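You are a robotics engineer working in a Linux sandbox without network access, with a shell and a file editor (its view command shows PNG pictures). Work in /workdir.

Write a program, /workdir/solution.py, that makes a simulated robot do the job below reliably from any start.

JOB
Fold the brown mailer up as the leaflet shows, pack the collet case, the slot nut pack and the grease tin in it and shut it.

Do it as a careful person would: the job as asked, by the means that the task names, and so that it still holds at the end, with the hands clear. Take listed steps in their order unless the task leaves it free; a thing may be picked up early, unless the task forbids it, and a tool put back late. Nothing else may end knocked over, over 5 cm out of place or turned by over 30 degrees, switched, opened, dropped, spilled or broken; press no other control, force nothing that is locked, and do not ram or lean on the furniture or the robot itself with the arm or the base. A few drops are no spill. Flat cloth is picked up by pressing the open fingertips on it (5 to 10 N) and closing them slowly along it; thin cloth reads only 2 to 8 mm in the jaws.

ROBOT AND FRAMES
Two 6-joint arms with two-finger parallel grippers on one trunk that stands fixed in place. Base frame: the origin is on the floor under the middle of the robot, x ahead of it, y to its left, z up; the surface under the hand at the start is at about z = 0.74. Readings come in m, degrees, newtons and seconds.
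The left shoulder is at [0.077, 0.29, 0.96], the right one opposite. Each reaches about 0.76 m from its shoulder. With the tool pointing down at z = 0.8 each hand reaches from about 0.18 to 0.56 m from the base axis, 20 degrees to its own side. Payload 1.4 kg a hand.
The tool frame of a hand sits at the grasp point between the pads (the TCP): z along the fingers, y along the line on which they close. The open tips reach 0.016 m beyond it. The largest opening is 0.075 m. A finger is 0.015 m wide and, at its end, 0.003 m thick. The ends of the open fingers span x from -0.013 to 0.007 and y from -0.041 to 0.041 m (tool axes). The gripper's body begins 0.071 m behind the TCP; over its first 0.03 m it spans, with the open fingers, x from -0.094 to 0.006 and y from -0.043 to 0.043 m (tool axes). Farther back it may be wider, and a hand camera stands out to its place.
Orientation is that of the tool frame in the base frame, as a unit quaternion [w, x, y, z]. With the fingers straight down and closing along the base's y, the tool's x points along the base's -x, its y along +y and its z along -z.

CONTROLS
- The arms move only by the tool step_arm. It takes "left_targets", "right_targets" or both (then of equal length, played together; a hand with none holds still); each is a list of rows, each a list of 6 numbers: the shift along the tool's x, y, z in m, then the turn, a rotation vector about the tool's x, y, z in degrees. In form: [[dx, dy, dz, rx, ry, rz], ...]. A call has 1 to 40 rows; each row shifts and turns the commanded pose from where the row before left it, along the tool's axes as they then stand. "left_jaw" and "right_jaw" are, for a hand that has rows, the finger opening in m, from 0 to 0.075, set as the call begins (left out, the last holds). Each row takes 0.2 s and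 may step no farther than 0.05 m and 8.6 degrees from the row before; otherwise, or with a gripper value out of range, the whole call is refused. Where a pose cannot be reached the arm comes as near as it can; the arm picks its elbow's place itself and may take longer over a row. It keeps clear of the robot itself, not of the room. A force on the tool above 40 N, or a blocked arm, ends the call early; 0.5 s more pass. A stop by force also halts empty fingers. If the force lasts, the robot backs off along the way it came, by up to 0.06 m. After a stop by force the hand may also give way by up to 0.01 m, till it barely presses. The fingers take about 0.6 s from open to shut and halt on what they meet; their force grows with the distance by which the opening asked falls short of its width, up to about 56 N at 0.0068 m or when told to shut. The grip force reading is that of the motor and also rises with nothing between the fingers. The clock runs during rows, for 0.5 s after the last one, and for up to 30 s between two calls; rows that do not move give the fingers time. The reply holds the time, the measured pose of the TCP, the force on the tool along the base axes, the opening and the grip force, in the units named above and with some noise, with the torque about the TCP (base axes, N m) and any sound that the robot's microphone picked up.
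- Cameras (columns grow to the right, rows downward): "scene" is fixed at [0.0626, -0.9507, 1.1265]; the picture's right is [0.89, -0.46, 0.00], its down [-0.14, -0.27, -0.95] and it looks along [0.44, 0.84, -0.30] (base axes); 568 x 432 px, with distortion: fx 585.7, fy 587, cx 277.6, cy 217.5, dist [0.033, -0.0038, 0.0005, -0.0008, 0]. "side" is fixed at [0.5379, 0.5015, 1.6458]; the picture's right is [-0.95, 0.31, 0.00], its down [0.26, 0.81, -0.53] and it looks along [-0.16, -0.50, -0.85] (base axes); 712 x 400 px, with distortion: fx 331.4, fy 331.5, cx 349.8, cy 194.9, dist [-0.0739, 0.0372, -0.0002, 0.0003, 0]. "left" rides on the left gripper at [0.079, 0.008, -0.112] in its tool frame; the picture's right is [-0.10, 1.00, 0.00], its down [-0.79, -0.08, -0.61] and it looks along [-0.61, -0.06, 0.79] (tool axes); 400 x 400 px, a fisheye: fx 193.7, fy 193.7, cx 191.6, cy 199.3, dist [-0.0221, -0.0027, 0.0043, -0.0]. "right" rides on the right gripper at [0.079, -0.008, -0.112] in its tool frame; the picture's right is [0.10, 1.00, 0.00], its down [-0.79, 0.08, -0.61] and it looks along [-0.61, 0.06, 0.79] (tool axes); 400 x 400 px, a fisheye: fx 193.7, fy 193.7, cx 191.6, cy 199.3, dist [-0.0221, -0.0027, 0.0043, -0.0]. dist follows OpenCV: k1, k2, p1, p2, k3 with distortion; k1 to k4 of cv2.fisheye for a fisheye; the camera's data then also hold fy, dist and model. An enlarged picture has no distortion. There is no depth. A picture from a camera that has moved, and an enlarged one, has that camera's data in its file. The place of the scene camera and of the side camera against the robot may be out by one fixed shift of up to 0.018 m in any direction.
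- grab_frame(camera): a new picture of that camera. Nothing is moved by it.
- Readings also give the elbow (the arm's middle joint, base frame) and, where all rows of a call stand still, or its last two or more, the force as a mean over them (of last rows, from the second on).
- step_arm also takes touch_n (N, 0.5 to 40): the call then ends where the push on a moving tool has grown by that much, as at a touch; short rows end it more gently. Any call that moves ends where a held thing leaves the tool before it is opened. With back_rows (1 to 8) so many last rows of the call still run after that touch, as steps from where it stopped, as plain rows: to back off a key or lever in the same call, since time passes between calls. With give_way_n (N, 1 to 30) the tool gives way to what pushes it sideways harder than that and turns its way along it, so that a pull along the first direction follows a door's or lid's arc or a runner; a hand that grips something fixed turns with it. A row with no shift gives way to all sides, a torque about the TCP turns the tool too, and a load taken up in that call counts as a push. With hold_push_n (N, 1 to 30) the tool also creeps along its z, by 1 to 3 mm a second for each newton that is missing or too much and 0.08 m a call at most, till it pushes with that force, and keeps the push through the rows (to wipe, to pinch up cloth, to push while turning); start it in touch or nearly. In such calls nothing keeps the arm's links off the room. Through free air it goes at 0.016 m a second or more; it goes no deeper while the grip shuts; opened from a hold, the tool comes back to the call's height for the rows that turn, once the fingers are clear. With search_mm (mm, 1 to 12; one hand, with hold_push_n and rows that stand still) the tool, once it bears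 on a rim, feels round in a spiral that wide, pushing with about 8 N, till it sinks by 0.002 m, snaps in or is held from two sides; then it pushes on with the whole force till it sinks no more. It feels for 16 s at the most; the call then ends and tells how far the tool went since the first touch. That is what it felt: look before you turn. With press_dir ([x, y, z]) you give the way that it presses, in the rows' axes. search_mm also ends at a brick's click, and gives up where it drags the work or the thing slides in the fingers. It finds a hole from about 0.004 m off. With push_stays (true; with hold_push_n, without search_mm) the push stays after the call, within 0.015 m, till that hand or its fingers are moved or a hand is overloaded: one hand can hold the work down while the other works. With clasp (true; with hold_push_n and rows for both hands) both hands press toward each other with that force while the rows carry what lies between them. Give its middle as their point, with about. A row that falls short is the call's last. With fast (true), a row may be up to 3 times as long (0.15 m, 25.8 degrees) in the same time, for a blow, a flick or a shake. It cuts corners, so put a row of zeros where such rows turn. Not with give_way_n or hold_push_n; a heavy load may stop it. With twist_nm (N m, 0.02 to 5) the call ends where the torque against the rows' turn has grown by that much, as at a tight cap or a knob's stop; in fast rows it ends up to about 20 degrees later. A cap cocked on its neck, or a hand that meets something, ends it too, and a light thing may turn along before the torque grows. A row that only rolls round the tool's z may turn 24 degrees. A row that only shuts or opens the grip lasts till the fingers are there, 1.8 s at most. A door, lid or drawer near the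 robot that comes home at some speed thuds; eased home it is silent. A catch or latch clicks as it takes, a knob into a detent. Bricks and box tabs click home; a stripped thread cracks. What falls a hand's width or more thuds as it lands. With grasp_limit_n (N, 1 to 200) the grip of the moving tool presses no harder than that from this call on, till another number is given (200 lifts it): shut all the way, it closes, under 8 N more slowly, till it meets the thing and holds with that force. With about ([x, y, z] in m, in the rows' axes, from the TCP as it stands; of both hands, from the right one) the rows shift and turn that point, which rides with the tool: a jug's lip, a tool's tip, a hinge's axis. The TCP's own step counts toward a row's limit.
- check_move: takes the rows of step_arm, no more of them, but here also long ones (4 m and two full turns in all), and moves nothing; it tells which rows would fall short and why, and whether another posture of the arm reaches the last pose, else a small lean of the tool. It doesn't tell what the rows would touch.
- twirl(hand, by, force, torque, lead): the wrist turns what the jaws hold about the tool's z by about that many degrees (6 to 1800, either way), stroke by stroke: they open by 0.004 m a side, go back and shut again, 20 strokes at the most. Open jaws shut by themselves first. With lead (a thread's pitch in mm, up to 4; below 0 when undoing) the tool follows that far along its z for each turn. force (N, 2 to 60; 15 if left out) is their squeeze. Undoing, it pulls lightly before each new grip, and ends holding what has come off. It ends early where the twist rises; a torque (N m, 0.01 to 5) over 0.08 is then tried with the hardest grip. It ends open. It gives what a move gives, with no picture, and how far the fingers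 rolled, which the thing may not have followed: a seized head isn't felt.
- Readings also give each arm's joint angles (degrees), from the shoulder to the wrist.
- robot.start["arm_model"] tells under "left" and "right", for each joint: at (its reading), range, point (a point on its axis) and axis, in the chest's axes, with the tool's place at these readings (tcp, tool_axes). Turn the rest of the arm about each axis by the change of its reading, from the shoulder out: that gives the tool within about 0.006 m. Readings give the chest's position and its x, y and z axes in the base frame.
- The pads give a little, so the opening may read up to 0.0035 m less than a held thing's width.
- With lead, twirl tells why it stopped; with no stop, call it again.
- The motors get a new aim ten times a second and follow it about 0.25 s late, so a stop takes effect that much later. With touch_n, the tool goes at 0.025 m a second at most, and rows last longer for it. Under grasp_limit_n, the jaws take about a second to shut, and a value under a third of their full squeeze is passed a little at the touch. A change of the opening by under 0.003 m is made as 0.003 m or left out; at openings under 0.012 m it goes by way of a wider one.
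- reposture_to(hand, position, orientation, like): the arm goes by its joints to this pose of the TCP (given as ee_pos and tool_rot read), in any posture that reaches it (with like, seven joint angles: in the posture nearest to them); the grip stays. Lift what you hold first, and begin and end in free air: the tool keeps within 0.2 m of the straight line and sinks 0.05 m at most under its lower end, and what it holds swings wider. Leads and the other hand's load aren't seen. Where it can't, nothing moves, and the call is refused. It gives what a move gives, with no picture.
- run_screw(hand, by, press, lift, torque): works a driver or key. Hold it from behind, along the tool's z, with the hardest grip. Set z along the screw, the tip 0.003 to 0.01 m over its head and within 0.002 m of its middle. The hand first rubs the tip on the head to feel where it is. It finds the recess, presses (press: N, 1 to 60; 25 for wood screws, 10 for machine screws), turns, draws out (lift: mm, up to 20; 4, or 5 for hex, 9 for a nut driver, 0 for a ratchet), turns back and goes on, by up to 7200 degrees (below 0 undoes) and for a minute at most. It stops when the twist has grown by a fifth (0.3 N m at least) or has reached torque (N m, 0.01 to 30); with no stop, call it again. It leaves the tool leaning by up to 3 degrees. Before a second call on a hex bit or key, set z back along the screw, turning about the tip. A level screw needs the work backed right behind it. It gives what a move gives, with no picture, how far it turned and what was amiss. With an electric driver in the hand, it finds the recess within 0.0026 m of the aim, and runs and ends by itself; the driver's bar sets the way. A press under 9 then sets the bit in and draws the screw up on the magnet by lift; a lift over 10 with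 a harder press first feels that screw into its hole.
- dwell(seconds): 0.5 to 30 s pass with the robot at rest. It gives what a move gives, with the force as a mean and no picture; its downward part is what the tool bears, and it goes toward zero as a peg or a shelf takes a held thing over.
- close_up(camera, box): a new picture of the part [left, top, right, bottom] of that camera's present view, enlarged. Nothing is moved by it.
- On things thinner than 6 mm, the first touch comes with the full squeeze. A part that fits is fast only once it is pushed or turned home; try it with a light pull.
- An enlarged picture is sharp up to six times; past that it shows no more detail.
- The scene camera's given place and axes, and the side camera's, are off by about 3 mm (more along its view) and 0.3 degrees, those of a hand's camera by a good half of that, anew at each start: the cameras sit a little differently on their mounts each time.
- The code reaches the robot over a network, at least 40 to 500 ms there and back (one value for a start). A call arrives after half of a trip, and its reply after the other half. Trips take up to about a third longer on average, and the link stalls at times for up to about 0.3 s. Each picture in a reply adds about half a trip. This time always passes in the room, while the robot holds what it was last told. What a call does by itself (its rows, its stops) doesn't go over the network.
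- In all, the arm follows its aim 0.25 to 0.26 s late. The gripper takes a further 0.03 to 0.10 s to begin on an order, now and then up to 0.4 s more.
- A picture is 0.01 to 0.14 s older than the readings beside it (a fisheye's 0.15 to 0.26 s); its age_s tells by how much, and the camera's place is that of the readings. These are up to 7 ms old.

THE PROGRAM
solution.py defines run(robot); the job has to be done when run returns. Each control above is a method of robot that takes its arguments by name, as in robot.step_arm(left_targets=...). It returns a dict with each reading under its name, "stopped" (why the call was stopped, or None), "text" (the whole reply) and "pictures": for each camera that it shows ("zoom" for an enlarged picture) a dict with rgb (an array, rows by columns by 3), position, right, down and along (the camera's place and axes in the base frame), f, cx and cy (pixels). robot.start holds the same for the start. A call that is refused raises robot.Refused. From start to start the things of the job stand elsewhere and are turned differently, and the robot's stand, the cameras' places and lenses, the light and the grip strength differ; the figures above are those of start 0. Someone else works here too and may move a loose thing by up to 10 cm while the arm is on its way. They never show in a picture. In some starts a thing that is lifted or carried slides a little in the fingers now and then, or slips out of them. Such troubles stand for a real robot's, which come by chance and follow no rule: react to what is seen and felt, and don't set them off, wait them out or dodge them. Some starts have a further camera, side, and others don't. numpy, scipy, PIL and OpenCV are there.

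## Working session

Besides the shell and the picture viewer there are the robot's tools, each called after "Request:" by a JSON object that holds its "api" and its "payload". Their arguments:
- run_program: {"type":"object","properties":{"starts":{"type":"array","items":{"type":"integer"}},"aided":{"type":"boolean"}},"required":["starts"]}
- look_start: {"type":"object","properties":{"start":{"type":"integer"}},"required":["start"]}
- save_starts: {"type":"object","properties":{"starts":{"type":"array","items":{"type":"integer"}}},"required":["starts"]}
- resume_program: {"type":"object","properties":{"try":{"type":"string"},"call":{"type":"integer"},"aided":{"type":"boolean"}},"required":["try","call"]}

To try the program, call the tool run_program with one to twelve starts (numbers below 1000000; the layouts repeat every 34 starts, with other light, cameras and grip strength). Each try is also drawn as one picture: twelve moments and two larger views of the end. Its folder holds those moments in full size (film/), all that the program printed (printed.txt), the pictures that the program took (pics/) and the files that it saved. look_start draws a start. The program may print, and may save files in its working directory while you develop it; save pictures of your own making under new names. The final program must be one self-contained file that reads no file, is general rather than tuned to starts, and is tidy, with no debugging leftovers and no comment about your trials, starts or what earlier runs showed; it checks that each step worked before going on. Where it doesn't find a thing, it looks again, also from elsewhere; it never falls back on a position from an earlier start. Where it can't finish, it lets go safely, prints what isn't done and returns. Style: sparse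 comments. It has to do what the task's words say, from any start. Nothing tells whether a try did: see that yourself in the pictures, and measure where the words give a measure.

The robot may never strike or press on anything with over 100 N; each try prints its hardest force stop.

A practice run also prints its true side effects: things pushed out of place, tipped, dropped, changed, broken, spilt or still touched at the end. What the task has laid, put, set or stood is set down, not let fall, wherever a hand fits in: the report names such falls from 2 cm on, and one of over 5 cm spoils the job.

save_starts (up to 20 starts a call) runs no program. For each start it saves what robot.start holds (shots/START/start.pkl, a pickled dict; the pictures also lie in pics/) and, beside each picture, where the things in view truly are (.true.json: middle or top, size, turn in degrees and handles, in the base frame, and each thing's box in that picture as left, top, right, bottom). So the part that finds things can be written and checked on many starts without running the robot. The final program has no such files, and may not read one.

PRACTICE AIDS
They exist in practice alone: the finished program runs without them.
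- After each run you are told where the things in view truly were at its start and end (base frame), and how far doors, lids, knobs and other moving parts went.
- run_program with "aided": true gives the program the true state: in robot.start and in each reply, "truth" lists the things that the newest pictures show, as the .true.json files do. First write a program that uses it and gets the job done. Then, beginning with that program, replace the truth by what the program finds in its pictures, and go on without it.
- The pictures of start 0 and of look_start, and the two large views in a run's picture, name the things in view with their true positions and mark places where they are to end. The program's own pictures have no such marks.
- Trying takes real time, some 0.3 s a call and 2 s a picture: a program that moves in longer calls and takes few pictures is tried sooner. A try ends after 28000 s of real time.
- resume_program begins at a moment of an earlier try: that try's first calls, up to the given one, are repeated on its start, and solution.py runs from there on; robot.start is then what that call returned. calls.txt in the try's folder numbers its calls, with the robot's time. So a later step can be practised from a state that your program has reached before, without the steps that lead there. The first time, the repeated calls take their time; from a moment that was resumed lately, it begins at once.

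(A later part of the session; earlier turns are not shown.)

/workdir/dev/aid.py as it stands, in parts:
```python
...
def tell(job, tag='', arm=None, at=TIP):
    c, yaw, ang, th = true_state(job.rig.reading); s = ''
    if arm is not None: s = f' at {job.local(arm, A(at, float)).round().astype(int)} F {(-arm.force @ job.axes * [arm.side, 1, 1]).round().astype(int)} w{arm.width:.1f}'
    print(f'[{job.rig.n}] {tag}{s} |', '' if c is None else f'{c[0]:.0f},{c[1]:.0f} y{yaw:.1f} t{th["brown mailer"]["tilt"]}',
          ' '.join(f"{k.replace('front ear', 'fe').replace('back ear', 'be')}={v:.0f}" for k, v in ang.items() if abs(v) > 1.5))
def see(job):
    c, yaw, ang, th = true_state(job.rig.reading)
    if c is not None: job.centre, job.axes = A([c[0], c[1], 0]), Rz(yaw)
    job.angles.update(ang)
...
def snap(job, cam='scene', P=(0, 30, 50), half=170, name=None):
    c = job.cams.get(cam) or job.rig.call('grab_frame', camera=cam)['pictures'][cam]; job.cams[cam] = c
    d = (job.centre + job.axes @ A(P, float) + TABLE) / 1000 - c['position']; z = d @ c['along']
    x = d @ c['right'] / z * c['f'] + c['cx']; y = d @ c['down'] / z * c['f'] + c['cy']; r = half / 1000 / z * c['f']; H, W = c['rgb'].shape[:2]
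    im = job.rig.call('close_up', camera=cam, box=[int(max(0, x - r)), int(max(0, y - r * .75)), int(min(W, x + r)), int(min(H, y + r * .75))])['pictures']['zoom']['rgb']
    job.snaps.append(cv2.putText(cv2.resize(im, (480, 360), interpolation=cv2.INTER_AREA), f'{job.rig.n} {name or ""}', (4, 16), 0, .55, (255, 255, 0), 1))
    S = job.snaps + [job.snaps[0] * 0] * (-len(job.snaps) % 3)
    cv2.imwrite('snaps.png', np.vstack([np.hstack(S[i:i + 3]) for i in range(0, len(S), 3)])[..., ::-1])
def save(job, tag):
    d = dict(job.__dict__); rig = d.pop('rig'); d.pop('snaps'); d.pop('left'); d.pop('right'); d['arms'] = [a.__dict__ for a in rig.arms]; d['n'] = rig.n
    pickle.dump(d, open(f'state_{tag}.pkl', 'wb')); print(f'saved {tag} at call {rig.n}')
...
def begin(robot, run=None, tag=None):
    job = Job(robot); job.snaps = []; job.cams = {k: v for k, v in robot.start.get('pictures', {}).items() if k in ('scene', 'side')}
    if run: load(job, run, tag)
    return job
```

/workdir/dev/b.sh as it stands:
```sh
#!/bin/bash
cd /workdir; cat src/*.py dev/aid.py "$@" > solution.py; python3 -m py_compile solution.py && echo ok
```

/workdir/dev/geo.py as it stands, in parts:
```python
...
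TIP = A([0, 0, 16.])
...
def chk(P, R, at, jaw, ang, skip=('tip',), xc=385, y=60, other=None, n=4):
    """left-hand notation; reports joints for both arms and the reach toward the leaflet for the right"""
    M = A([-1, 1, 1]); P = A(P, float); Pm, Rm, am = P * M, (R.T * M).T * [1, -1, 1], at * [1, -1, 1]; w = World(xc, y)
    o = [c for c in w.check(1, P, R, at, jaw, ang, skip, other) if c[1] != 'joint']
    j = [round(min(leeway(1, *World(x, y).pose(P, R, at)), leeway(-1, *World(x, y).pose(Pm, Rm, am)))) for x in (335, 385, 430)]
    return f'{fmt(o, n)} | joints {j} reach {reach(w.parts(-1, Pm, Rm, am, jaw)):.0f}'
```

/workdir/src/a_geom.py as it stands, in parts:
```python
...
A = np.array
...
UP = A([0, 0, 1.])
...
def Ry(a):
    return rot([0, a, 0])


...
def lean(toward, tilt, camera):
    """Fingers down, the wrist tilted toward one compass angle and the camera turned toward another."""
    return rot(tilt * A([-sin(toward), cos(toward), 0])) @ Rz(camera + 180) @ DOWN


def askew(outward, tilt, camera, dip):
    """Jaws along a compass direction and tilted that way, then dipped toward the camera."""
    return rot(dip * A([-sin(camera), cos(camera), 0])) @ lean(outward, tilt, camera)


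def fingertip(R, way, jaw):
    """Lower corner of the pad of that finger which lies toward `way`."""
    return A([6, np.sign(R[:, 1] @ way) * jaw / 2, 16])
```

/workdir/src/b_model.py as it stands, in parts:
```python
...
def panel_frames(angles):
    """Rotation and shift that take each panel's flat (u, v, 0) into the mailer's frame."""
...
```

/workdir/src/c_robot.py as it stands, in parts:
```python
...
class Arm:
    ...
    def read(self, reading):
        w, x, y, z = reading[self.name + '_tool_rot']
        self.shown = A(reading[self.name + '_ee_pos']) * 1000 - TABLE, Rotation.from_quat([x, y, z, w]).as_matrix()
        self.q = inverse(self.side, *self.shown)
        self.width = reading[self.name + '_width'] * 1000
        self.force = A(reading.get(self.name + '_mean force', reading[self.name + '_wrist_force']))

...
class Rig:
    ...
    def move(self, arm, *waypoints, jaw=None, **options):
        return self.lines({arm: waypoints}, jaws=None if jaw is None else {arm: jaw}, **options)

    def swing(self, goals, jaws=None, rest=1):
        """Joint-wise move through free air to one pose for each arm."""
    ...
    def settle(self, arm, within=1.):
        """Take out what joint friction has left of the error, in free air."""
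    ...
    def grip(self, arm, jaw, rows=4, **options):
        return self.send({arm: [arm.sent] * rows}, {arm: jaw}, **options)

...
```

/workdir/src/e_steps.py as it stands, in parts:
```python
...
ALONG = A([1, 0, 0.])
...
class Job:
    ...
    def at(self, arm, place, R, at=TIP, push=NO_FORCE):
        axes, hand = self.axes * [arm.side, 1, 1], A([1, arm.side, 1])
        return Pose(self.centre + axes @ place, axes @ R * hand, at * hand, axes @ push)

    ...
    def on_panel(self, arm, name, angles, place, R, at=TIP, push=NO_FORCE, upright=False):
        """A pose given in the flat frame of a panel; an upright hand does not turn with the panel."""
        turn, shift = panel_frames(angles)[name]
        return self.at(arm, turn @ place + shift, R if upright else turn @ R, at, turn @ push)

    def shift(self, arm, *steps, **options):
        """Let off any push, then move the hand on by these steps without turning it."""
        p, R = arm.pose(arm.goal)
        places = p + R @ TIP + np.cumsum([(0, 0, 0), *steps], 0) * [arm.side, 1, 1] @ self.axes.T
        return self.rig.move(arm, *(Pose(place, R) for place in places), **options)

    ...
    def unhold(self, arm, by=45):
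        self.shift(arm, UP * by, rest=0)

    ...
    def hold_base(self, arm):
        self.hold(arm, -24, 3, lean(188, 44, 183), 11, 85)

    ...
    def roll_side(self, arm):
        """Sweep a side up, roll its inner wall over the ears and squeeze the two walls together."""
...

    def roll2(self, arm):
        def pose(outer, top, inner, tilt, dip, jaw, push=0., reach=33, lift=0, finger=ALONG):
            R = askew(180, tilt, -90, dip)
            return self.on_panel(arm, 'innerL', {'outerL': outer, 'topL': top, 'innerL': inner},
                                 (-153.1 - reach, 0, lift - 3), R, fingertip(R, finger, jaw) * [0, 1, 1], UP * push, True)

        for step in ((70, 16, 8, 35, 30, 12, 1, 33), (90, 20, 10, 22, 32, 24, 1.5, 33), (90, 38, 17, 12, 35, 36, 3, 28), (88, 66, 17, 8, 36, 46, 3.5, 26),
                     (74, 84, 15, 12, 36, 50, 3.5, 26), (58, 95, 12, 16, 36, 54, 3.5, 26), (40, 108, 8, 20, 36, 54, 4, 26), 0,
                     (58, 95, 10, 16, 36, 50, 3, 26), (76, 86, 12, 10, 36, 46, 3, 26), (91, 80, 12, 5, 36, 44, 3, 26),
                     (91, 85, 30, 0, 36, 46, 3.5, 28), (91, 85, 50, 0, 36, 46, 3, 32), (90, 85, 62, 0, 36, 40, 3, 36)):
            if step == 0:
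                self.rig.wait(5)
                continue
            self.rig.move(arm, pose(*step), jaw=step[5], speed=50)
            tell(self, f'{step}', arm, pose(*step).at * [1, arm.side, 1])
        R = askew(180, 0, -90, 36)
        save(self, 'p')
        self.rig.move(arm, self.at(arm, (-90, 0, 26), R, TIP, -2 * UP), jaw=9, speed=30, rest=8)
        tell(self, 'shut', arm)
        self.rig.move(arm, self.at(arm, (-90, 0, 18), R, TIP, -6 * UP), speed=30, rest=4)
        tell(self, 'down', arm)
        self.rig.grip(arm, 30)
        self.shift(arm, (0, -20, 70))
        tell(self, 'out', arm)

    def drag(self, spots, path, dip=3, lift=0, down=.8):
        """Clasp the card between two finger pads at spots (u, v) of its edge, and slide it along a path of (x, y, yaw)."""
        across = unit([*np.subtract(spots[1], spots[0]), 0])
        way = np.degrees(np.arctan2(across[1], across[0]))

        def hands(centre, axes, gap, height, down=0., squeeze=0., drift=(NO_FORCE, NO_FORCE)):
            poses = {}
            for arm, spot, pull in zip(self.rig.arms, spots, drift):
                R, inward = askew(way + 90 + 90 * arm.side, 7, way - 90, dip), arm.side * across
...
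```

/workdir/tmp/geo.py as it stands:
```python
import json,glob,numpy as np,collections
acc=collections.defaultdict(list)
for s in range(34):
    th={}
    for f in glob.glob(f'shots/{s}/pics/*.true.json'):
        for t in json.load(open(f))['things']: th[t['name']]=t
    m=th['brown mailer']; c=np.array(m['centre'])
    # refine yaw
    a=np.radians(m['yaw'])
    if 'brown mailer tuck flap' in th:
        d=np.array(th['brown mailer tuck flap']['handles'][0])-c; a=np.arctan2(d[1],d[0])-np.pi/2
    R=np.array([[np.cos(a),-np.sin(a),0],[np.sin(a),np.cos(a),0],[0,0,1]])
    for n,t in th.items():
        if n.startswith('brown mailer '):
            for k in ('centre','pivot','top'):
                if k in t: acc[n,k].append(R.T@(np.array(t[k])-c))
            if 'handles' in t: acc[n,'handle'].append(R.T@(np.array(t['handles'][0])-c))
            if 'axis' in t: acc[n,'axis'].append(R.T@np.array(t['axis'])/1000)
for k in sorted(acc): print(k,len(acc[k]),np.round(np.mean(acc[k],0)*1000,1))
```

Request:
{"api": "resume_program", "payload": {"try": "043_start9", "call": 125, "aided": true}}

```text
start 9: the program ran to its end; ended at 392 s after 35 calls; force stops 1, the hardest at 48 N; side effects: none; picture: runs/045_start9/film.png
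truly, at the start (base frame, m): brown mailer middle [0.358, 0.008, 0.741], turned -91.0 degrees; collet case middle [0.331, -0.247, 0.75], turned 106.0 degrees; brown mailer inside top [0.362, 0.008, 0.743], turned -91.0 degrees; slot nut pack middle [0.457, -0.354, 0.751], turned -76.0 degrees; grease tin middle [0.347, 0.286, 0.749], turned -118.0 degrees; brown mailer right inner wall middle [0.354, -0.171, 0.741], turned to 0.0 degrees (shut 90.0, open 0.0); brown mailer right wall top middle [0.354, -0.142, 0.741], turned to 0.0 degrees (shut 90.0, open 0.0); brown mailer left front ear middle [0.281, 0.123, 0.741], turned to -0.0 degrees (shut 90.0, open 0.0); brown mailer left outer wall middle [0.361, 0.128, 0.741], turned to -0.0 degrees (shut 90.0, open 0.0); brown mailer left wall top middle [0.361, 0.158, 0.741], turned to 0.0 degrees (shut 90.0, open 0.0); brown mailer right outer wall middle [0.355, -0.112, 0.741], turned to -0.0 degrees (shut 90.0, open 0.0); brown mailer left inner wall middle [0.362, 0.187, 0.741], turned to 0.0 degrees (shut 90.0, open 0.0); brown mailer front wall middle [0.278, 0.01, 0.741], turned to 0.0 degrees (shut 90.0, open 0.0); brown mailer right front ear middle [0.276, -0.104, 0.741], turned to -0.0 degrees (shut 90.0, open 0.0); brown mailer right back ear middle [0.434, -0.107, 0.741], turned to 0.0 degrees (shut 90.0, open 0.0); brown mailer left back ear middle [0.44, 0.12, 0.741], turned to 0.0 degrees (shut 90.0, open 0.0)
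truly, at the end (base frame, m): brown mailer middle [0.399, 0.027, 0.741], turned -85.0 degrees; collet case middle [0.331, -0.247, 0.75], turned 106.0 degrees; brown mailer inside top [0.403, 0.028, 0.743], turned -85.0 degrees; slot nut pack middle [0.457, -0.354, 0.751], turned -76.0 degrees; grease tin middle [0.347, 0.286, 0.749], turned -118.0 degrees; brown mailer back wall middle [0.458, 0.032, 0.768], turned to 78.8 degrees (shut 90.0, open 0.0); brown mailer front wall middle [0.341, 0.023, 0.768], turned to 82.6 degrees (shut 90.0, open 0.0); brown mailer left inner wall middle [0.39, 0.135, 0.807], turned to 61.8 degrees (shut 90.0, open 0.0); brown mailer right back ear middle [0.442, -0.064, 0.771], turned to 78.8 degrees (shut 90.0, open 0.0); brown mailer right front ear middle [0.372, -0.068, 0.769], turned to 83.0 degrees (shut 90.0, open 0.0); brown mailer left wall top middle [0.388, 0.154, 0.786], turned to 25.9 degrees (shut 90.0, open 0.0); brown mailer right outer wall middle [0.408, -0.092, 0.742], turned to 0.3 degrees (shut 90.0, open 0.0); brown mailer left front ear middle [0.357, 0.117, 0.769], turned to 83.7 degrees (shut 90.0, open 0.0); brown mailer left lid wing middle [0.465, 0.134, 0.846], turned to 1.0 degrees (shut 90.0, open 0.0); brown mailer lid middle [0.474, 0.033, 0.845], turned to -0.8 degrees (shut 90.0, open 0.0); brown mailer left outer wall middle [0.39, 0.137, 0.762], turned to 51.2 degrees (shut 90.0, open 0.0)
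truly, parts that move: brown mailer right inner wall turns from 90 (shut) to 0 (open) degrees: 0 at the start, 0 to 0 on the way, 0 at the end; brown mailer right wall top turns from 90 (shut) to 0 (open) degrees: 0 at the start, 0 to 1.1 on the way, 1.1 at the end; brown mailer left front ear turns from 90 (shut) to 0 (open) degrees: -0 at the start, -0 to 133 on the way, 83.7 at the end; brown mailer left outer wall turns from 90 (shut) to 0 (open) degrees: -0 at the start, -0 to 91.9 on the way, 51.2 at the end; brown mailer left wall top turns from 90 (shut) to 0 (open) degrees: 0 at the start, -2.5 to 91.9 on the way, 25.9 at the end; brown mailer right outer wall turns from 90 (shut) to 0 (open) degrees: -0 at the start, -0 to 0.6 on the way, 0.3 at the end; brown mailer left inner wall turns from 90 (shut) to 0 (open) degrees: 0 at the start, 0 to 112.7 on the way, 61.8 at the end; brown mailer front wall turns from 90 (shut) to 0 (open) degrees: 0 at the start, 0 to 89.2 on the way, 82.6 at the end
62  -3  82] F [ 2  1 -1] w35.9 | 399,35 y-86.7 t0 front=82 back=77 feL=90 beL=92 wingL=2 outerL=90 topL=38 innerL=19 feR=83 beR=79
[145] (88, 66, 17, 8, 36, 46, 3.5, 26) at [-62  -3  65] F [ 1 -1 -2] w45.8 | 399,35 y-86.6 t0 front=82 back=77 feL=88 beL=87 wingL=2 outerL=83 topL=71 innerL=19 feR=83 beR=79
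[146] (74, 84, 15, 12, 36, 50, 3.5, 26) at [-74  -3  63] F [-1 -1 -2] w50.0 | 399,35 y-86.7 t0 front=82 back=77 feL=86 beL=84 wingL=2 outerL=73 topL=81 innerL=17 feR=83 beR=79
[147] (58, 95, 12, 16, 36, 54, 3.5, 26) at [-88  -4  63] F [-1 -2 -2] w54.0 | 399,35 y-86.6 t0 front=82 back=77 feL=84 beL=80 wingL=2 outerL=60 topL=87 innerL=16 feR=83 beR=79
[148] (40, 108, 8, 20, 36, 54, 4, 26) at [-96  -3  60] F [-1 -1 -5] w54.1 | 399,35 y-86.7 t0 front=82 back=78 feL=84 beL=77 wingL=2 outerL=52 topL=91 innerL=16 feR=83 beR=79
[150] (58, 95, 10, 16, 36, 50, 3, 26) at [-91  -3  61] F [ 0  1 -2] w50.2 | 399,35 y-86.7 t0 front=82 back=77 feL=84 beL=86 wingL=2 outerL=55 topL=92 innerL=16 feR=83 beR=79
[151] (76, 86, 12, 10, 36, 46, 3, 26) at [-79  -3  60] F [ 1  2 -4] w46.1 | 399,35 y-86.8 t0 front=82 back=78 feL=98 beL=110 wingL=2 outerL=67 topL=91 innerL=14 feR=83 beR=79
[152] (91, 80, 12, 5, 36, 44, 3, 26) at [-68  -4  57] F [ 3  2 -6] w43.0 | 399,35 y-86.6 t0 front=84 back=83 feL=118 beL=132 wingL=2 outerL=78 topL=89 innerL=14 feR=83 beR=79
[153] (91, 85, 30, 0, 36, 46, 3.5, 28) at [-66  -2  55] F [  3   6 -12] w45.8 | 399,35 y-86.8 t0 front=86 back=87 lid=-3 feL=126 beL=141 wingL=2 outerL=82 topL=89 innerL=14 feR=83 beR=79
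[154] (91, 85, 50, 0, 36, 46, 3, 32) at [-64  -3  53] F [  3  11 -22] w45.8 | 399,35 y-86.8 t0 front=89 back=91 lid=-8 feL=132 beL=150 wingL=2 outerL=85 topL=87 innerL=16 feR=83 beR=79
[155] (90, 85, 62, 0, 36, 40, 3, 36) at [-64  -3  51] F [  3  13 -27] w39.7 | 399,35 y-86.8 t0 front=89 back=92 lid=-9 feL=133 beL=151 wingL=2 outerL=86 topL=86 innerL=16 feR=83 beR=79
saved p at call 155
[156] shut at [-83  -1  53] F [  7  13 -25] w22.1 | 400,35 y-86.7 t0 front=84 back=90 lid=-7 feL=113 beL=143 outerL=92 topL=-2 innerL=113 feR=83 beR=79
  [157] stopped: stopped in row 4 (left hand): the force on the tool passed its limit at 48 N (the readings are from after the 
[157] down at [-83  -1  53] F [ 1  0 -1] w22.0 | 400,31 y-86.3 t0 front=83 back=80 feL=89 beL=91 outerL=86 topL=36 innerL=90 feR=83 beR=79
[159] out at [-84 -23 118] F [0 0 0] w30.0 | 399,27 y-85.4 t0 front=83 back=79 feL=84 outerL=51 topL=26 innerL=62 feR=83 beR=79
saved e at call 160
```

```bash
cd /workdir; cut -c1-170 runs/035_start9/printed.txt | head -30; echo ...; cut -c1-170 runs/038_start9/printed.txt | head -14; cut -c1-170 runs/043_start9/printed.txt | head -3
```

```text
[7] dragged | 393,50 y-89.8 t0 
saved a at call 7
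[19] prised 35 in 3 at [-150.4  -75.    29.2] F [-0.7 -0.4  0. ] w75.0 | 393,50 y-89.8 t0 feL=13
[25] low at [-151.6  -80.9    4.3] F [-0.6  0.1  1.2] w24.2 | 393,50 y-89.8 t0 feL=13
[26] under at [-112.5  -85.6    1.4] F [ 1.8 -1.7 -1.3] w24.2 | 393,50 y-89.8 t0 feL=23
[27] shut at [-107.4  -80.2   11.6] F [ 2.1  0.2 -1.7] w2.0 | 393,50 y-89.8 t0 feL=35
[28] (40, 34, 28) 39 at [-102.8  -77.8   23.7] F [0.2 2.7 0.6] w2.3 | 389,48 y-87.0 t0 front=31 feL=37
[29] (70, 26, 44) 44 at [-99.8 -70.9  30.9] F [1.5 3.4 1.1] w2.3 | 386,46 y-84.7 t1 front=61 feL=33 outerR=2
[30] (100, 6, 56) 38 at [-104.5  -60.7   28.8] F [3.5 3.4 0.5] w2.2 | 387,46 y-85.3 t3 front=99 feL=13 feR=-2 beR=3 outerR=3
[31] (120, 0, 58) 29 at [-109.   -47.6   26.2] F [ 5.3  1.9 -0.1] w2.2 | 392,48 y-88.1 t3 front=120 feL=4 feR=-3 beR=3 outerR=3
[32] (143, -3, 58, 2) 5 at [-113.1  -33.2   14. ] F [ 2.5  4.2 -2.5] w2.2 | 398,49 y-91.5 t0 front=139 feL=-4 feR=-9
[35] back at [-112.2  -49.5   25.5] F [ 1.9 -1.4  3.3] w2.0 | 398,49 y-91.4 t2 front=85 feL=-3 beR=2 outerR=2
[38] out at [-142.8  -55.7   81.5] F [-0.3  0.5  1.1] w30.0 | 397,48 y-91.3 t0 front=82 feL=3
saved b at call 39
[53] prised 109 in 5 at [-75.1 167.3  55.5] F [0.3 0.  0.7] w74.5 | 397,48 y-91.3 t0 wingL=12
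[57] low at [-147.3  155.7    5.4] F [ 0.2  1.4 -0.3] w23.6 | 397,48 y-91.4 t0 wingL=12
[58] under at [-111.   153.3    2.2] F [ 0.3 -0.8  0.9] w23.6 | 397,48 y-91.4 t0 wingL=17
[59] shut at [-104.2  159.6   13.7] F [ 1.4 -0.1 -0.7] w2.2 | 397,48 y-91.4 t0 wingL=33
  [63] stopped: stopped in row 17 (right hand): the arm was blocked; the commanded pose is now the measured one
[64] up at [-114.3   23.9  103.7] F [ 6.  -1.3 -3.4] w2.2 | 383,59 y-96.9 t3 front=76 back=98 lid=8 feL=3 wingL=9 outerR=3
[67] over at [-104.5  -47.4   64.6] F [ 1.4  0.3 -5.1] w2.2 | 371,40 y-90.7 t0 front=76 back=136 lid=7 feL=3 beL=-2 wingL=-4
[71] out at [-167.5   48.3  129.5] F [-0.6  0.7  0.3] w30.0 | 378,44 y-92.5 t0 front=76 back=80 feL=3 wingL=3
saved c at call 72
...
[53] prised 36 in 5 at [-136  170   23] F [ 0 -1  1] w74.5 | 397,48 y-91.4 t0 wingL=11
[60] shut at [-104  161   13] F [ 2 -1  0] w2.2 | 397,48 y-91.4 t0 wingL=32
[65] up at [-106   61  108] F [ 2 -4 -2] w2.2 | 397,47 y-91.4 t2 front=82 back=80 lid=7 wingL=7 outerR=2
[66] free at [-106   58  107] F [ 3 -1 -2] w2.2 | 394,45 y-89.6 t2 front=82 back=78 lid=9 feL=3 wingL=4 outerR=2
[67] over at [-96 -41  66] F [ 1  3 -8] w2.2 | 385,34 y-86.7 t0 front=82 back=136 lid=8 feL=3 beL=-2 wingL=-7
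[71] out at [-163   49  133] F [-2  0  0] w30.0 | 398,35 y-87.8 t0 front=82 back=80
saved c at call 71
[76] behind at [-123   74   14] F [ 0 -1  1] w0.0 | 398,35 y-87.8 t0 front=82 back=79
[77] (0,) at [-126   61   16] F [-1 -2  2] w0.0 | 398,35 y-87.8 t0 front=82 back=79 beL=9
[78] (30, 1) at [-125   44   19] F [ 1 -2  1] w0.0 | 398,35 y-88.0 t0 front=82 back=79 feL=3 beL=35
[79] (60, 1.5) at [-113   23   20] F [1 0 1] w0.0 | 398,35 y-88.0 t0 front=82 back=79 feL=3 beL=67
[80] (90, 1.5) at [-95  17  22] F [ 0 -1  1] w0.0 | 398,35 y-88.0 t0 front=82 back=79 feL=3 beL=92
[81] (115, 1.5) at [-79  19  20] F [1 1 0] w0.0 | 398,35 y-88.0 t0 front=82 back=77 feL=3 beL=113
[82] (140, 1.5) at [-67  31  23] F [ 2  1 -1] w0.0 | 398,35 y-87.8 t0 front=82 back=73 feL=3 beL=133
[121] erect at [-101   18  118] F [ 0 -1  0] w75.0 | 399,35 y-86.9 t0 front=86 back=90 feL=84 beL=79 wingL=3 feR=83 beR=79
[122] erect at [-157   62  114] F [-1  1  0] w75.0 | 399,35 y-86.9 t0 front=83 back=80 beL=79 wingL=2 feR=83 beR=79
saved h at call 125
```

```bash
cd /workdir; cat > tmp/c1.py <<'E'
exec(open('/workdir/dev/geo.py').read())
AL=A([1,0,0.])
base={'front':91,'back':91,'front earL':90,'back earL':90,'front earR':90,'back earR':90}
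for dip,v,z in ((40,8,20),(42,10,20),(42,7,7),(45,10,7),(48,12,8)):
    for jaw in (34,3):
        R=askew(180,0,-90,dip)
        print('ears',dip,v,z,jaw,chk((-91,v,z),R,TIP,jaw,base,('tip',('f','front earL'),('f','back earL'),('f','base'),('f','outerL'),('fp','table'),('fm','table'))))
for (o,t,i,tilt,dip,jaw,r) in ((45,10,6,48,25,0,33),(70,16,8,35,30,12,33),(90,20,10,28,32,24,33),(90,38,17,25,35,44,28),(88,66,17,25,36,52,26),(90,88,17,22,36,37,26),(90,90,40,12,36,35,31),(90,90,55,0,36,32,38)):
    ang=dict(base,outerL=o,topL=t,innerL=i); turn,sh=panel_frames(ang)['innerL']; R=askew(180,tilt,-90,dip)
    P=turn@(-153.1-r,0,-3)+sh; at=fingertip(R,AL,jaw)*[0,1,1]; O=P+R@(at*[1,-1,1]-at)
    print((o,t,i),P.round(),O.round(),chk(P,R,at,jaw,ang))
E
python3 tmp/c1.py
```

```text
ears 40 8 20 34 fm-lid 6, fp-wingL 6, fm-wingL 10, fm-front 16 | joints [24, 34, 43] reach -371
ears 40 8 20 3 fm-lid 6, fm-wingL 6, fp-wingL 6, fp-lid 11 | joints [24, 34, 43] reach -371
ears 42 10 20 34 fm-lid 8, fp-wingL 8, fm-wingL 11, fm-front 16 | joints [23, 32, 42] reach -372
ears 42 10 20 3 fm-lid 8, fm-wingL 8, fp-wingL 8, fp-lid 13 | joints [23, 32, 42] reach -372
ears 42 7 7 34 fm-front 5, body-front 6, body-front earL 7, fm-lid 11 | joints [22, 32, 41] reach -373
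ears 42 7 7 3 fm-front 5, fp-front 5, body-front 6, body-front earL 7 | joints [22, 32, 41] reach -373
ears 45 10 7 34 body-front 4, fm-front 4, body-front earL 4, fm-lid 14 | joints [20, 30, 39] reach -374
ears 45 10 7 3 body-front 4, fm-front 4, body-front earL 4, fp-front 5 | joints [20, 30, 39] reach -374
ears 48 12 8 34 body-front earL 3, body-front 3, fm-front 4, fp-front 17 | joints [19, 28, 37] reach -377
ears 48 12 8 3 body-front earL 3, body-front 3, fm-front 4, fp-front 4 | joints [19, 28, 37] reach -377
(45, 10, 6) [-153.    0.   72.] [-153.    0.   72.] fm-innerL -1, fp-innerL 2, fp-topL 38, fm-topL 39 | joints [30, 37, 37] reach -17
(70, 16, 8) [-113.    0.   91.] [-122.    3.   85.] fm-innerL 4, fp-innerL 17, fm-wingL 27, fp-wingL 28 | joints [26, 38, 49] reach -58
(90, 20, 10) [-77.   0.  91.] [-98.   6.  82.] fm-innerL 5, fm-tuck 9, fp-wingL 14, fp-innerL 21 | joints [25, 36, 47] reach -195
(90, 38, 17) [-68.   0.  78.] [-108.   11.   63.] fm-innerL 6, fm-tuck 6, fp-wingL 9, fm-lid 14 | joints [22, 33, 44] reach -210
(88, 66, 17) [-64.   0.  65.] [-111.   13.   47.] fm-innerL 5, fm-tuck 6, fp-wingL 7, fm-lid 7 | joints [20, 31, 42] reach -200
(90, 88, 17) [-61.   0.  51.] [-95.   8.  40.] fp-wingL 0, fm-innerL 4, fm-wingL 4, fm-lid 4 | joints [20, 31, 42] reach -233
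(90, 90, 40) [-61.   0.  37.] [-95.   4.  31.] fp-wingL -0, fp-outerL 2, fm-innerL 3, fp-topL 3 | joints [23, 33, 43] reach -295
(90, 90, 55) [-62.   0.  25.] [-94.   0.  25.] fp-outerL -1, fp-topL -0, fp-front earL 3, fm-innerL 4 | joints [29, 38, 48] reach -407
```

```bash
cd /workdir; python3 - <<'E'
s=open('src/e_steps.py').read()
i=s.index("    def roll2"); j=s.index("    def drag")
new='''    def hold_ears(self, arm):
        """Pinch a pair of ears and draw them down, which stands both walls upright and holds the mailer."""
        R = askew(180, 0, -90, 40)
        self.rig.swing({arm: self.at(arm, (-93, -25, 90), R)}, {arm: 40})
        self.rig.move(arm, self.at(arm, (-93, 0, 55), R), self.at(arm, (-93, 9, 21), R), speed=60)
        self.rig.settle(arm)
        self.rig.grip(arm, 0, 7, grasp_limit_n=10)
        tell(self, 'ears', arm)
        self.rig.move(arm, self.at(arm, (-90, 7, 12), R, TIP, -3 * UP), self.at(arm, (-90, 6, 7), R, TIP, -11 * UP), speed=25)
        tell(self, 'drawn', arm)

    def roll2(self, arm):
        def pose(outer, top, inner, tilt, dip, jaw, push=0., reach=33, lift=0, finger=ALONG):
            R = Ry(-tilt) @ askew(180, 0, -90, dip)
            return self.on_panel(arm, 'innerL', {'outerL': outer, 'topL': top, 'innerL': inner},
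                                 (-153.1 - reach, -4, lift - 3), R, fingertip(R, finger, jaw) * [0, 1, 1], UP * push, True)

        for step in ((70, 16, 8, 33, 32, 12, 1, 33), (90, 20, 10, 24, 36, 24, 1.5, 33), (90, 38, 17, 22, 38, 44, 3, 28), (90, 66, 17, 20, 38, 52, 3.5, 26),
                     (90, 72, 17, 20, 38, 38, 3.5, 26), (90, 88, 17, 18, 38, 36, 4, 26), (90, 90, 40, 10, 38, 35, 4, 31), (90, 90, 55, 0, 36, 32, 3, 38)):
            self.rig.move(arm, pose(*step), jaw=step[5], speed=50)
            tell(self, f'{step}', arm, pose(*step).at * [1, arm.side, 1])
        R = askew(180, 0, -90, 36)
        save(self, 'p')
        self.rig.move(arm, self.at(arm, (-90, -2, 24), R, TIP, -2 * UP), jaw=14, speed=30, rest=4)
        tell(self, 'near', arm)
        self.rig.grip(arm, 8)
        tell(self, 'shut', arm)
        self.rig.grip(arm, 30)
        self.shift(arm, (0, -20, 70))
        tell(self, 'out', arm)

'''
open('src/e_steps.py','w').write(s[:i]+new+s[j:])
E
cat > dev/x1.py <<'E'
def run(robot):
    job = begin(robot, '043_start9', 'h'); rig = job.rig; L, R = rig.arms
    job.unhold(R, 80); see(job); job.hold_ears(R); see(job); snap(job, 'side', (80, 0, 40), 110); save(job, 'g')
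    job.roll_side(L); see(job); snap(job, 'side', (-80, 0, 40), 110)
    save(job, 'e')
E
dev/b.sh dev/x1.py
```

```text
ok
```

Request:
{"api": "resume_program", "payload": {"try": "043_start9", "call": 125, "aided": true}}

```text
start 9: the program ran to its end; ended at 398 s after 37 calls; force stops 0; side effects: mailer right front ear is still touched; mailer right back ear is still touched; mailer right side is still touched; picture: runs/046_start9/film.png
truly, at the start (base frame, m): brown mailer middle [0.358, 0.008, 0.741], turned -91.0 degrees; collet case middle [0.331, -0.247, 0.75], turned 106.0 degrees; brown mailer inside top [0.362, 0.008, 0.743], turned -91.0 degrees; slot nut pack middle [0.457, -0.354, 0.751], turned -76.0 degrees; grease tin middle [0.347, 0.286, 0.749], turned -118.0 degrees; brown mailer right inner wall middle [0.354, -0.171, 0.741], turned to 0.0 degrees (shut 90.0, open 0.0); brown mailer right wall top middle [0.354, -0.142, 0.741], turned to 0.0 degrees (shut 90.0, open 0.0); brown mailer left front ear middle [0.281, 0.123, 0.741], turned to -0.0 degrees (shut 90.0, open 0.0); brown mailer left outer wall middle [0.361, 0.128, 0.741], turned to -0.0 degrees (shut 90.0, open 0.0); brown mailer left wall top middle [0.361, 0.158, 0.741], turned to 0.0 degrees (shut 90.0, open 0.0); brown mailer right outer wall middle [0.355, -0.112, 0.741], turned to -0.0 degrees (shut 90.0, open 0.0); brown mailer left inner wall middle [0.362, 0.187, 0.741], turned to 0.0 degrees (shut 90.0, open 0.0); brown mailer front wall middle [0.278, 0.01, 0.741], turned to 0.0 degrees (shut 90.0, open 0.0); brown mailer right front ear middle [0.276, -0.104, 0.741], turned to -0.0 degrees (shut 90.0, open 0.0); brown mailer right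 back ear middle [0.434, -0.107, 0.741], turned to 0.0 degrees (shut 90.0, open 0.0); brown mailer left back ear middle [0.44, 0.12, 0.741], turned to 0.0 degrees (shut 90.0, open 0.0)
truly, at the end (base frame, m): brown mailer middle [0.394, 0.034, 0.742], turned -83.0 degrees; collet case middle [0.331, -0.247, 0.75], turned 106.0 degrees; brown mailer inside top [0.398, 0.034, 0.743], turned -83.0 degrees; slot nut pack middle [0.457, -0.354, 0.751], turned -76.0 degrees; grease tin middle [0.346, 0.285, 0.749], turned -118.0 degrees; brown mailer right outer wall middle [0.408, -0.086, 0.741], turned to 0.3 degrees (shut 90.0, open 0.0); brown mailer right front ear middle [0.373, -0.066, 0.768], turned to 75.6 degrees (shut 90.0, open 0.0); brown mailer right back ear middle [0.437, -0.058, 0.767], turned to 73.8 degrees (shut 90.0, open 0.0); brown mailer right wall top middle [0.412, -0.115, 0.742], turned to 1.0 degrees (shut 90.0, open 0.0); brown mailer left inner wall middle [0.382, 0.132, 0.796], turned to 59.5 degrees (shut 90.0, open 0.0); brown mailer left wall top middle [0.378, 0.158, 0.787], turned to 56.4 degrees (shut 90.0, open 0.0); brown mailer left lid wing middle [0.435, 0.14, 0.849], turned to 2.2 degrees (shut 90.0, open 0.0); brown mailer right inner wall middle [0.415, -0.144, 0.742], turned to 0.1 degrees (shut 90.0, open 0.0); brown mailer left front ear middle [0.351, 0.121, 0.769], turned to 83.8 degrees (shut 90.0, open 0.0); brown mailer left outer wall middle [0.38, 0.143, 0.763], turned to 50.9 degrees (shut 90.0, open 0.0); brown mailer left back ear middle [0.413, 0.128, 0.768], turned to 86.0 degrees (shut 90.0, open 0.0)
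truly, parts that move: brown mailer right inner wall turns from 90 (shut) to 0 (open) degrees: 0 at the start, 0 to 0.1 on the way, 0.1 at the end; brown mailer right wall top turns from 90 (shut) to 0 (open) degrees: 0 at the start, 0 to 1.1 on the way, 1 at the end; brown mailer left front ear turns from 90 (shut) to 0 (open) degrees: -0 at the start, -0 to 90.1 on the way, 83.8 at the end; brown mailer left outer wall turns from 90 (shut) to 0 (open) degrees: -0 at the start, -10.2 to 90.5 on the way, 50.9 at the end; brown mailer left wall top turns from 90 (shut) to 0 (open) degrees: 0 at the start, -4.8 to 98.8 on the way, 56.4 at the end; brown mailer right outer wall turns from 90 (shut) to 0 (open) degrees: -0 at the start, -0 to 7.2 on the way, 0.3 at the end; brown mailer left inner wall turns from 90 (shut) to 0 (open) degrees: 0 at the start, -4.9 to 110.6 on the way, 59.5 at the end; brown mailer front wall turns from 90 (shut) to 0 (open) degrees: 0 at the start, 0 to 90.4 on the way, 90.4 at the end
wn at [-108    6    9] F [  2   0 -15] w4.0 | 398,33 y-85.7 t5 front=88 back=85 beL=79 wingL=2 feR=71 beR=68 outerR=5
saved g at call 134
[138] prised 37 r60 at [-198   -2   36] F [ 8 -1  0] w52.7 | 397,33 y-85.4 t7 front=90 back=87 feL=84 beL=79 outerL=5 topL=-5 innerL=-5 feR=68 beR=64 outerR=7
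[139] let go at [-215   -4   33] F [ 1 -1  1] w52.0 | 397,33 y-85.4 t7 front=91 back=86 feL=84 beL=79 topL=-2 feR=68 beR=64 outerR=7
[145] under at [-189   -2    5] F [ 0 -2  1] w32.0 | 397,33 y-85.2 t7 front=91 back=86 feL=84 beL=79 outerL=-2 topL=-2 feR=68 beR=64 outerR=7
saved i at call 149
[150] (70, 16, 8, 33, 32, 12, 1, 33) at [-115   -2   93] F [ 1 -2  0] w11.9 | 397,33 y-85.2 t7 front=91 back=86 feL=88 beL=86 wingL=2 outerL=67 topL=5 innerL=4 feR=69 beR=64 outerR=7
[151] (90, 20, 10, 24, 36, 24, 1.5, 33) at [-82  -3  93] F [ 5  3 -3] w23.8 | 397,33 y-85.1 t6 front=91 back=86 feL=90 beL=90 wingL=2 outerL=90 topL=15 innerL=10 feR=68 beR=64 outerR=6
[152] (90, 38, 17, 22, 38, 44, 3, 28) at [-71  -3  80] F [ 3  1 -6] w43.6 | 397,33 y-85.0 t6 front=91 back=86 feL=90 beL=90 wingL=2 outerL=90 topL=64 innerL=10 feR=69 beR=64 outerR=6
[153] (90, 66, 17, 20, 38, 52, 3.5, 26) at [-64  -5  65] F [ 1  1 -5] w51.7 | 396,33 y-84.5 t5 front=90 back=86 feL=90 beL=90 wingL=2 outerL=90 topL=98 innerL=8 feR=69 beR=64 outerR=5
[154] (90, 72, 17, 20, 38, 38, 3.5, 26) at [-68 -10  54] F [ 1 -1 -2] w37.7 | 393,34 y-82.5 t0 front=87 back=89 feL=89 beL=89 wingL=2 outerL=87 topL=95 innerL=7 feR=74 beR=71
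[155] (90, 88, 17, 18, 38, 36, 4, 26) at [-69 -10  46] F [ 1  1 -4] w37.7 | 393,34 y-82.5 t0 front=87 back=89 feL=89 beL=89 wingL=2 outerL=88 topL=99 innerL=17 feR=74 beR=72
[156] (90, 90, 40, 10, 38, 35, 4, 31) at [-71  -8  33] F [ 0  0 -3] w34.8 | 393,34 y-82.6 t0 front=87 back=89 feL=89 beL=89 wingL=2 outerL=88 topL=98 innerL=44 feR=74 beR=72
[157] (90, 90, 55, 0, 36, 32, 3, 38) at [-71  -5  25] F [-1  0 -2] w31.9 | 393,34 y-82.6 t0 front=87 back=89 feL=89 beL=89 wingL=2 outerL=89 topL=98 innerL=54 feR=74 beR=72
saved p at call 157
[158] near at [-90  -5  25] F [-1  1 -3] w15.0 | 393,34 y-82.6 t0 front=87 back=89 feL=90 beL=90 wingL=2 outerL=90 topL=75 innerL=95 feR=75 beR=73
[159] shut at [-92  -4  25] F [-1  0  0] w9.4 | 394,34 y-83.3 t0 front=87 back=89 feL=90 beL=90 wingL=2 outerL=90 topL=69 innerL=111 feR=76 beR=74
[161] out at [-93 -23  95] F [0 0 1] w30.4 | 394,34 y-83.0 t0 front=87 back=89 feL=84 beL=86 wingL=2 outerL=51 topL=56 innerL=60 feR=76 beR=74
saved e at call 162
```

```bash
cd /workdir; head -4 runs/046_start9/printed.txt | cut -c1-200; cat > dev/x1.py <<'E'
def run(robot):
    job = begin(robot, '046_start9', 'p'); rig = job.rig; L, R = rig.arms; see(job); arm = L
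    Q = askew(180, 0, -90, 36)
    rig.move(arm, job.at(arm, (-88, -2, 24), Q, TIP, -1 * UP), jaw=20, speed=30, rest=4); tell(job, 'near', arm)
    rig.grip(arm, 0, 10, grasp_limit_n=4); tell(job, '4', arm)
    rig.grip(arm, 0, 10, grasp_limit_n=6); tell(job, '6', arm)
    rig.move(arm, job.at(arm, (-90, -2, 20), Q, TIP, -6 * UP), speed=30, rest=4); tell(job, 'down', arm)
    snap(job, 'side', (-80, 0, 20), 60); snap(job, 'scene', (-80, 0, 40), 80)
    rig.grip(arm, 0, 10, grasp_limit_n=14); tell(job, '14', arm)
    rig.move(arm, job.at(arm, (-90, -2, 16), Q, TIP, -14 * UP), speed=30, rest=4); tell(job, 'down', arm)
    rig.grip(arm, 0, 10, grasp_limit_n=3); tell(job, '3', arm)
    job.shift(arm, (0, 0, 0)); rig.grip(arm, 30)
    job.shift(arm, (0, -20, 70)); tell(job, 'out', arm)
    snap(job, 'side', (-80, 0, 20), 60)
E
dev/b.sh dev/x1.py
```

```text
[132] ears at [-98   7  19] F [0 0 0] w2.6 | 398,33 y-85.7 t0 front=82 back=79 beL=79 wingL=2 feR=81 beR=80
[133] drawn at [-108    6    9] F [  2   0 -15] w4.0 | 398,33 y-85.7 t5 front=88 back=85 beL=79 wingL=2 feR=71 beR=68 outerR=5
saved g at call 134
[138] prised 37 r60 at [-198   -2   36] F [ 8 -1  0] w52.7 | 397,33 y-85.4 t7 front=90 back=87 feL=84 beL=79 outerL=5 topL=-5 innerL=-5 feR=68 beR=64 outerR=7
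ok
```

Request:
{"api": "resume_program", "payload": {"try": "046_start9", "call": 157, "aided": true}}

```text
start 9: the program ran to its end; ended at 415 s after 13 calls; force stops 0; side effects: mailer right front ear is still touched; mailer right side is still touched; picture: runs/047_start9/film.png
truly, at the start (base frame, m): brown mailer middle [0.358, 0.008, 0.741], turned -91.0 degrees; collet case middle [0.331, -0.247, 0.75], turned 106.0 degrees; brown mailer inside top [0.362, 0.008, 0.743], turned -91.0 degrees; slot nut pack middle [0.457, -0.354, 0.751], turned -76.0 degrees; grease tin middle [0.347, 0.286, 0.749], turned -118.0 degrees; brown mailer right inner wall middle [0.354, -0.171, 0.741], turned to 0.0 degrees (shut 90.0, open 0.0); brown mailer right wall top middle [0.354, -0.142, 0.741], turned to 0.0 degrees (shut 90.0, open 0.0); brown mailer left front ear middle [0.281, 0.123, 0.741], turned to -0.0 degrees (shut 90.0, open 0.0); brown mailer left outer wall middle [0.361, 0.128, 0.741], turned to -0.0 degrees (shut 90.0, open 0.0); brown mailer left wall top middle [0.361, 0.158, 0.741], turned to 0.0 degrees (shut 90.0, open 0.0); brown mailer right outer wall middle [0.355, -0.112, 0.741], turned to -0.0 degrees (shut 90.0, open 0.0); brown mailer left inner wall middle [0.362, 0.187, 0.741], turned to 0.0 degrees (shut 90.0, open 0.0); brown mailer front wall middle [0.278, 0.01, 0.741], turned to 0.0 degrees (shut 90.0, open 0.0); brown mailer right front ear middle [0.276, -0.104, 0.741], turned to -0.0 degrees (shut 90.0, open 0.0); brown mailer right back ear middle [0.434, -0.107, 0.741], turned to 0.0 degrees (shut 90.0, open 0.0); brown mailer left back ear middle [0.44, 0.12, 0.741], turned to 0.0 degrees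 (shut 90.0, open 0.0)
truly, at the end (base frame, m): brown mailer middle [0.386, 0.032, 0.742], turned -79.0 degrees; collet case middle [0.331, -0.247, 0.75], turned 106.0 degrees; brown mailer inside top [0.39, 0.032, 0.743], turned -79.0 degrees; slot nut pack middle [0.457, -0.354, 0.751], turned -76.0 degrees; grease tin middle [0.346, 0.285, 0.749], turned -118.0 degrees; brown mailer right outer wall middle [0.41, -0.086, 0.742], turned to 0.0 degrees (shut 90.0, open 0.0); brown mailer right front ear middle [0.374, -0.07, 0.767], turned to 71.6 degrees (shut 90.0, open 0.0); brown mailer right back ear middle [0.443, -0.058, 0.77], turned to 67.2 degrees (shut 90.0, open 0.0); brown mailer right wall top middle [0.416, -0.115, 0.742], turned to 0.9 degrees (shut 90.0, open 0.0); brown mailer left inner wall middle [0.366, 0.13, 0.798], turned to 70.9 degrees (shut 90.0, open 0.0); brown mailer left wall top middle [0.361, 0.155, 0.787], turned to 39.6 degrees (shut 90.0, open 0.0); brown mailer left front ear middle [0.338, 0.115, 0.767], turned to 86.0 degrees (shut 90.0, open 0.0); brown mailer right inner wall middle [0.422, -0.144, 0.742], turned to 0.1 degrees (shut 90.0, open 0.0); brown mailer left outer wall middle [0.365, 0.139, 0.763], turned to 52.0 degrees (shut 90.0, open 0.0); brown mailer left back ear middle [0.403, 0.131, 0.77], turned to 79.1 degrees (shut 90.0, open 0.0); brown mailer left lid wing middle [0.437, 0.145, 0.846], turned to 2.1 degrees (shut 90.0, open 0.0)
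truly, parts that move: brown mailer right inner wall turns from 90 (shut) to 0 (open) degrees: 0 at the start, 0 to 0.1 on the way, 0.1 at the end; brown mailer right wall top turns from 90 (shut) to 0 (open) degrees: 0 at the start, 0 to 1.1 on the way, 0.9 at the end; brown mailer left front ear turns from 90 (shut) to 0 (open) degrees: -0 at the start, -0 to 90 on the way, 86 at the end; brown mailer left outer wall turns from 90 (shut) to 0 (open) degrees: -0 at the start, -10.2 to 90.5 on the way, 52 at the end; brown mailer left wall top turns from 90 (shut) to 0 (open) degrees: 0 at the start, -1.7 to 78 on the way, 39.6 at the end; brown mailer right outer wall turns from 90 (shut) to 0 (open) degrees: -0 at the start, -0 to 4.8 on the way, 0 at the end; brown mailer left inner wall turns from 90 (shut) to 0 (open) degrees: 0 at the start, -0.8 to 119.1 on the way, 70.9 at the end; brown mailer front wall turns from 90 (shut) to 0 (open) degrees: 0 at the start, 0 to 89.5 on the way, 89.1 at the end
  [158] stopped: stopped in row 4 (left hand): the held thing left the tool; the commanded pose is now the measured one
[158] near at [-86   6  29] F [-1 -3  1] w18.6 | 395,27 y-81.6 t1 front=88 back=79 feL=89 beL=89 wingL=2 outerL=89 topL=60 innerL=102 feR=74 beR=68
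[159] 4 at [-86   6  29] F [1 0 0] w18.5 | 395,27 y-81.7 t0 front=88 back=80 feL=89 beL=89 wingL=2 outerL=89 topL=60 innerL=103 feR=74 beR=68
[160] 6 at [-87   6  29] F [1 0 0] w18.0 | 394,28 y-81.5 t0 front=88 back=80 feL=89 beL=89 wingL=2 outerL=89 topL=60 innerL=104 feR=74 beR=68
[161] down at [-89   1  23] F [ 0 -2 -5] w13.0 | 393,29 y-81.4 t0 front=89 back=80 feL=90 beL=90 outerL=90 topL=61 innerL=112 feR=74 beR=68
[164] 14 at [-92  -1  21] F [ 0 -1 -7] w8.4 | 392,29 y-81.3 t0 front=89 back=81 feL=90 beL=90 outerL=90 topL=60 innerL=119 feR=73 beR=68
[165] down at [-92  -3  19] F [  0   1 -20] w8.3 | 392,29 y-81.3 t0 front=89 back=81 feL=90 beL=90 outerL=90 topL=61 innerL=119 feR=73 beR=68
[166] 3 at [-92  -3  19] F [  1   1 -19] w8.3 | 392,29 y-81.3 t0 front=89 back=81 feL=90 beL=90 outerL=90 topL=61 innerL=119 feR=73 beR=68
[169] out at [-92 -23  87] F [ 0 -1  1] w30.4 | 386,32 y-78.6 t0 front=89 back=79 feL=86 beL=79 wingL=2 outerL=52 topL=40 innerL=71 feR=72 beR=67
```

```bash
cd /workdir; python3 - <<'E'
s=open('src/e_steps.py').read()
i=s.index("    def hold_ears"); j=s.index("    def drag")
new='''    def hook(self, arm, u, v):
        """A fingertip behind the lid's wing."""
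        R = lean(195, 66, 195)
        return self.at(arm, (u, v, 114), R, fingertip(R, A([0, 1, 0]), 75) * [0, 1, 1])

    def roll2(self, arm):
        def pose(outer, top, inner, tilt, dip, jaw, push=0., reach=33, lift=0, finger=ALONG):
            R = Ry(-tilt) @ askew(180, 0, -90, dip)
            return self.on_panel(arm, 'innerL', {'outerL': outer, 'topL': top, 'innerL': inner},
                                 (-153.1 - reach, -4, lift - 3), R, fingertip(R, finger, jaw) * [0, 1, 1], UP * push, True)

        other = self.other(arm)
        for step in ((70, 16, 8, 33, 32, 12, 1, 33), (90, 20, 10, 24, 36, 24, 1.5, 33), (90, 38, 17, 22, 38, 44, 3, 28), 0, (90, 66, 17, 20, 38, 52, 3.5, 26),
                     (90, 72, 17, 20, 38, 38, 3.5, 26), (90, 88, 17, 18, 38, 36, 4, 26), (90, 90, 40, 10, 38, 35, 4, 31), (90, 90, 55, 0, 36, 32, 3, 38)):
            if step == 0:
                self.shift(other, (0, 0, 40), (-60, 0, 50), (-90, 0, 10), rest=0)
                self.rig.swing({other: self.hook(other, -165, 118)}, {other: 75})
                self.rig.move(other, self.hook(other, -108, 118), self.hook(other, -108, 50), speed=60)
                tell(self, 'hooked', other)
                continue
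            self.rig.move(arm, pose(*step), jaw=step[5], speed=50)
            tell(self, f'{step}', arm, pose(*step).at * [1, arm.side, 1])
        save(self, 'p')
        rig = self.rig; job = self
        Q = askew(180, 0, -90, 36)
        rig.move(arm, job.at(arm, (-86, -2, 24), Q, TIP, -1 * UP), jaw=24, speed=30, rest=4); tell(job, 'near', arm)
        rig.move(arm, job.at(arm, (-89, -2, 24), Q, TIP, -1 * UP), jaw=0, speed=30, rest=12, grasp_limit_n=7); tell(job, '7', arm)
        rig.move(arm, job.at(arm, (-90, -2, 20), Q, TIP, -6 * UP), speed=30, rest=4); tell(job, 'down', arm)
        snap(job, 'side', (80, 0, 20), 60); snap(job, 'scene', (80, 0, 40), 80)
        rig.grip(arm, 0, 10, grasp_limit_n=14); tell(job, '14', arm)
        rig.move(arm, job.at(arm, (-90, -2, 16), Q, TIP, -14 * UP), speed=30, rest=4); tell(job, 'down', arm)
        job.shift(arm, (0, 0, 0)); rig.grip(arm, 30, grasp_limit_n=200)
        job.shift(arm, (0, -20, 70)); tell(job, 'out', arm)

'''
open('src/e_steps.py','w').write(s[:i]+new+s[j:])
E
cat > dev/x1.py <<'E'
def run(robot):
    job = begin(robot, '043_start9', 'h'); rig = job.rig; L, R = rig.arms
    job.shift(R, (0, 0, 40), (-60, 0, 50), (-90, 0, 10)); see(job); job.hold_base(L); see(job); save(job, 'g')
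    job.roll_side(R); see(job); snap(job, 'side', (80, 0, 40), 110)
    save(job, 'e')
E
dev/b.sh dev/x1.py
```

```text
ok
```

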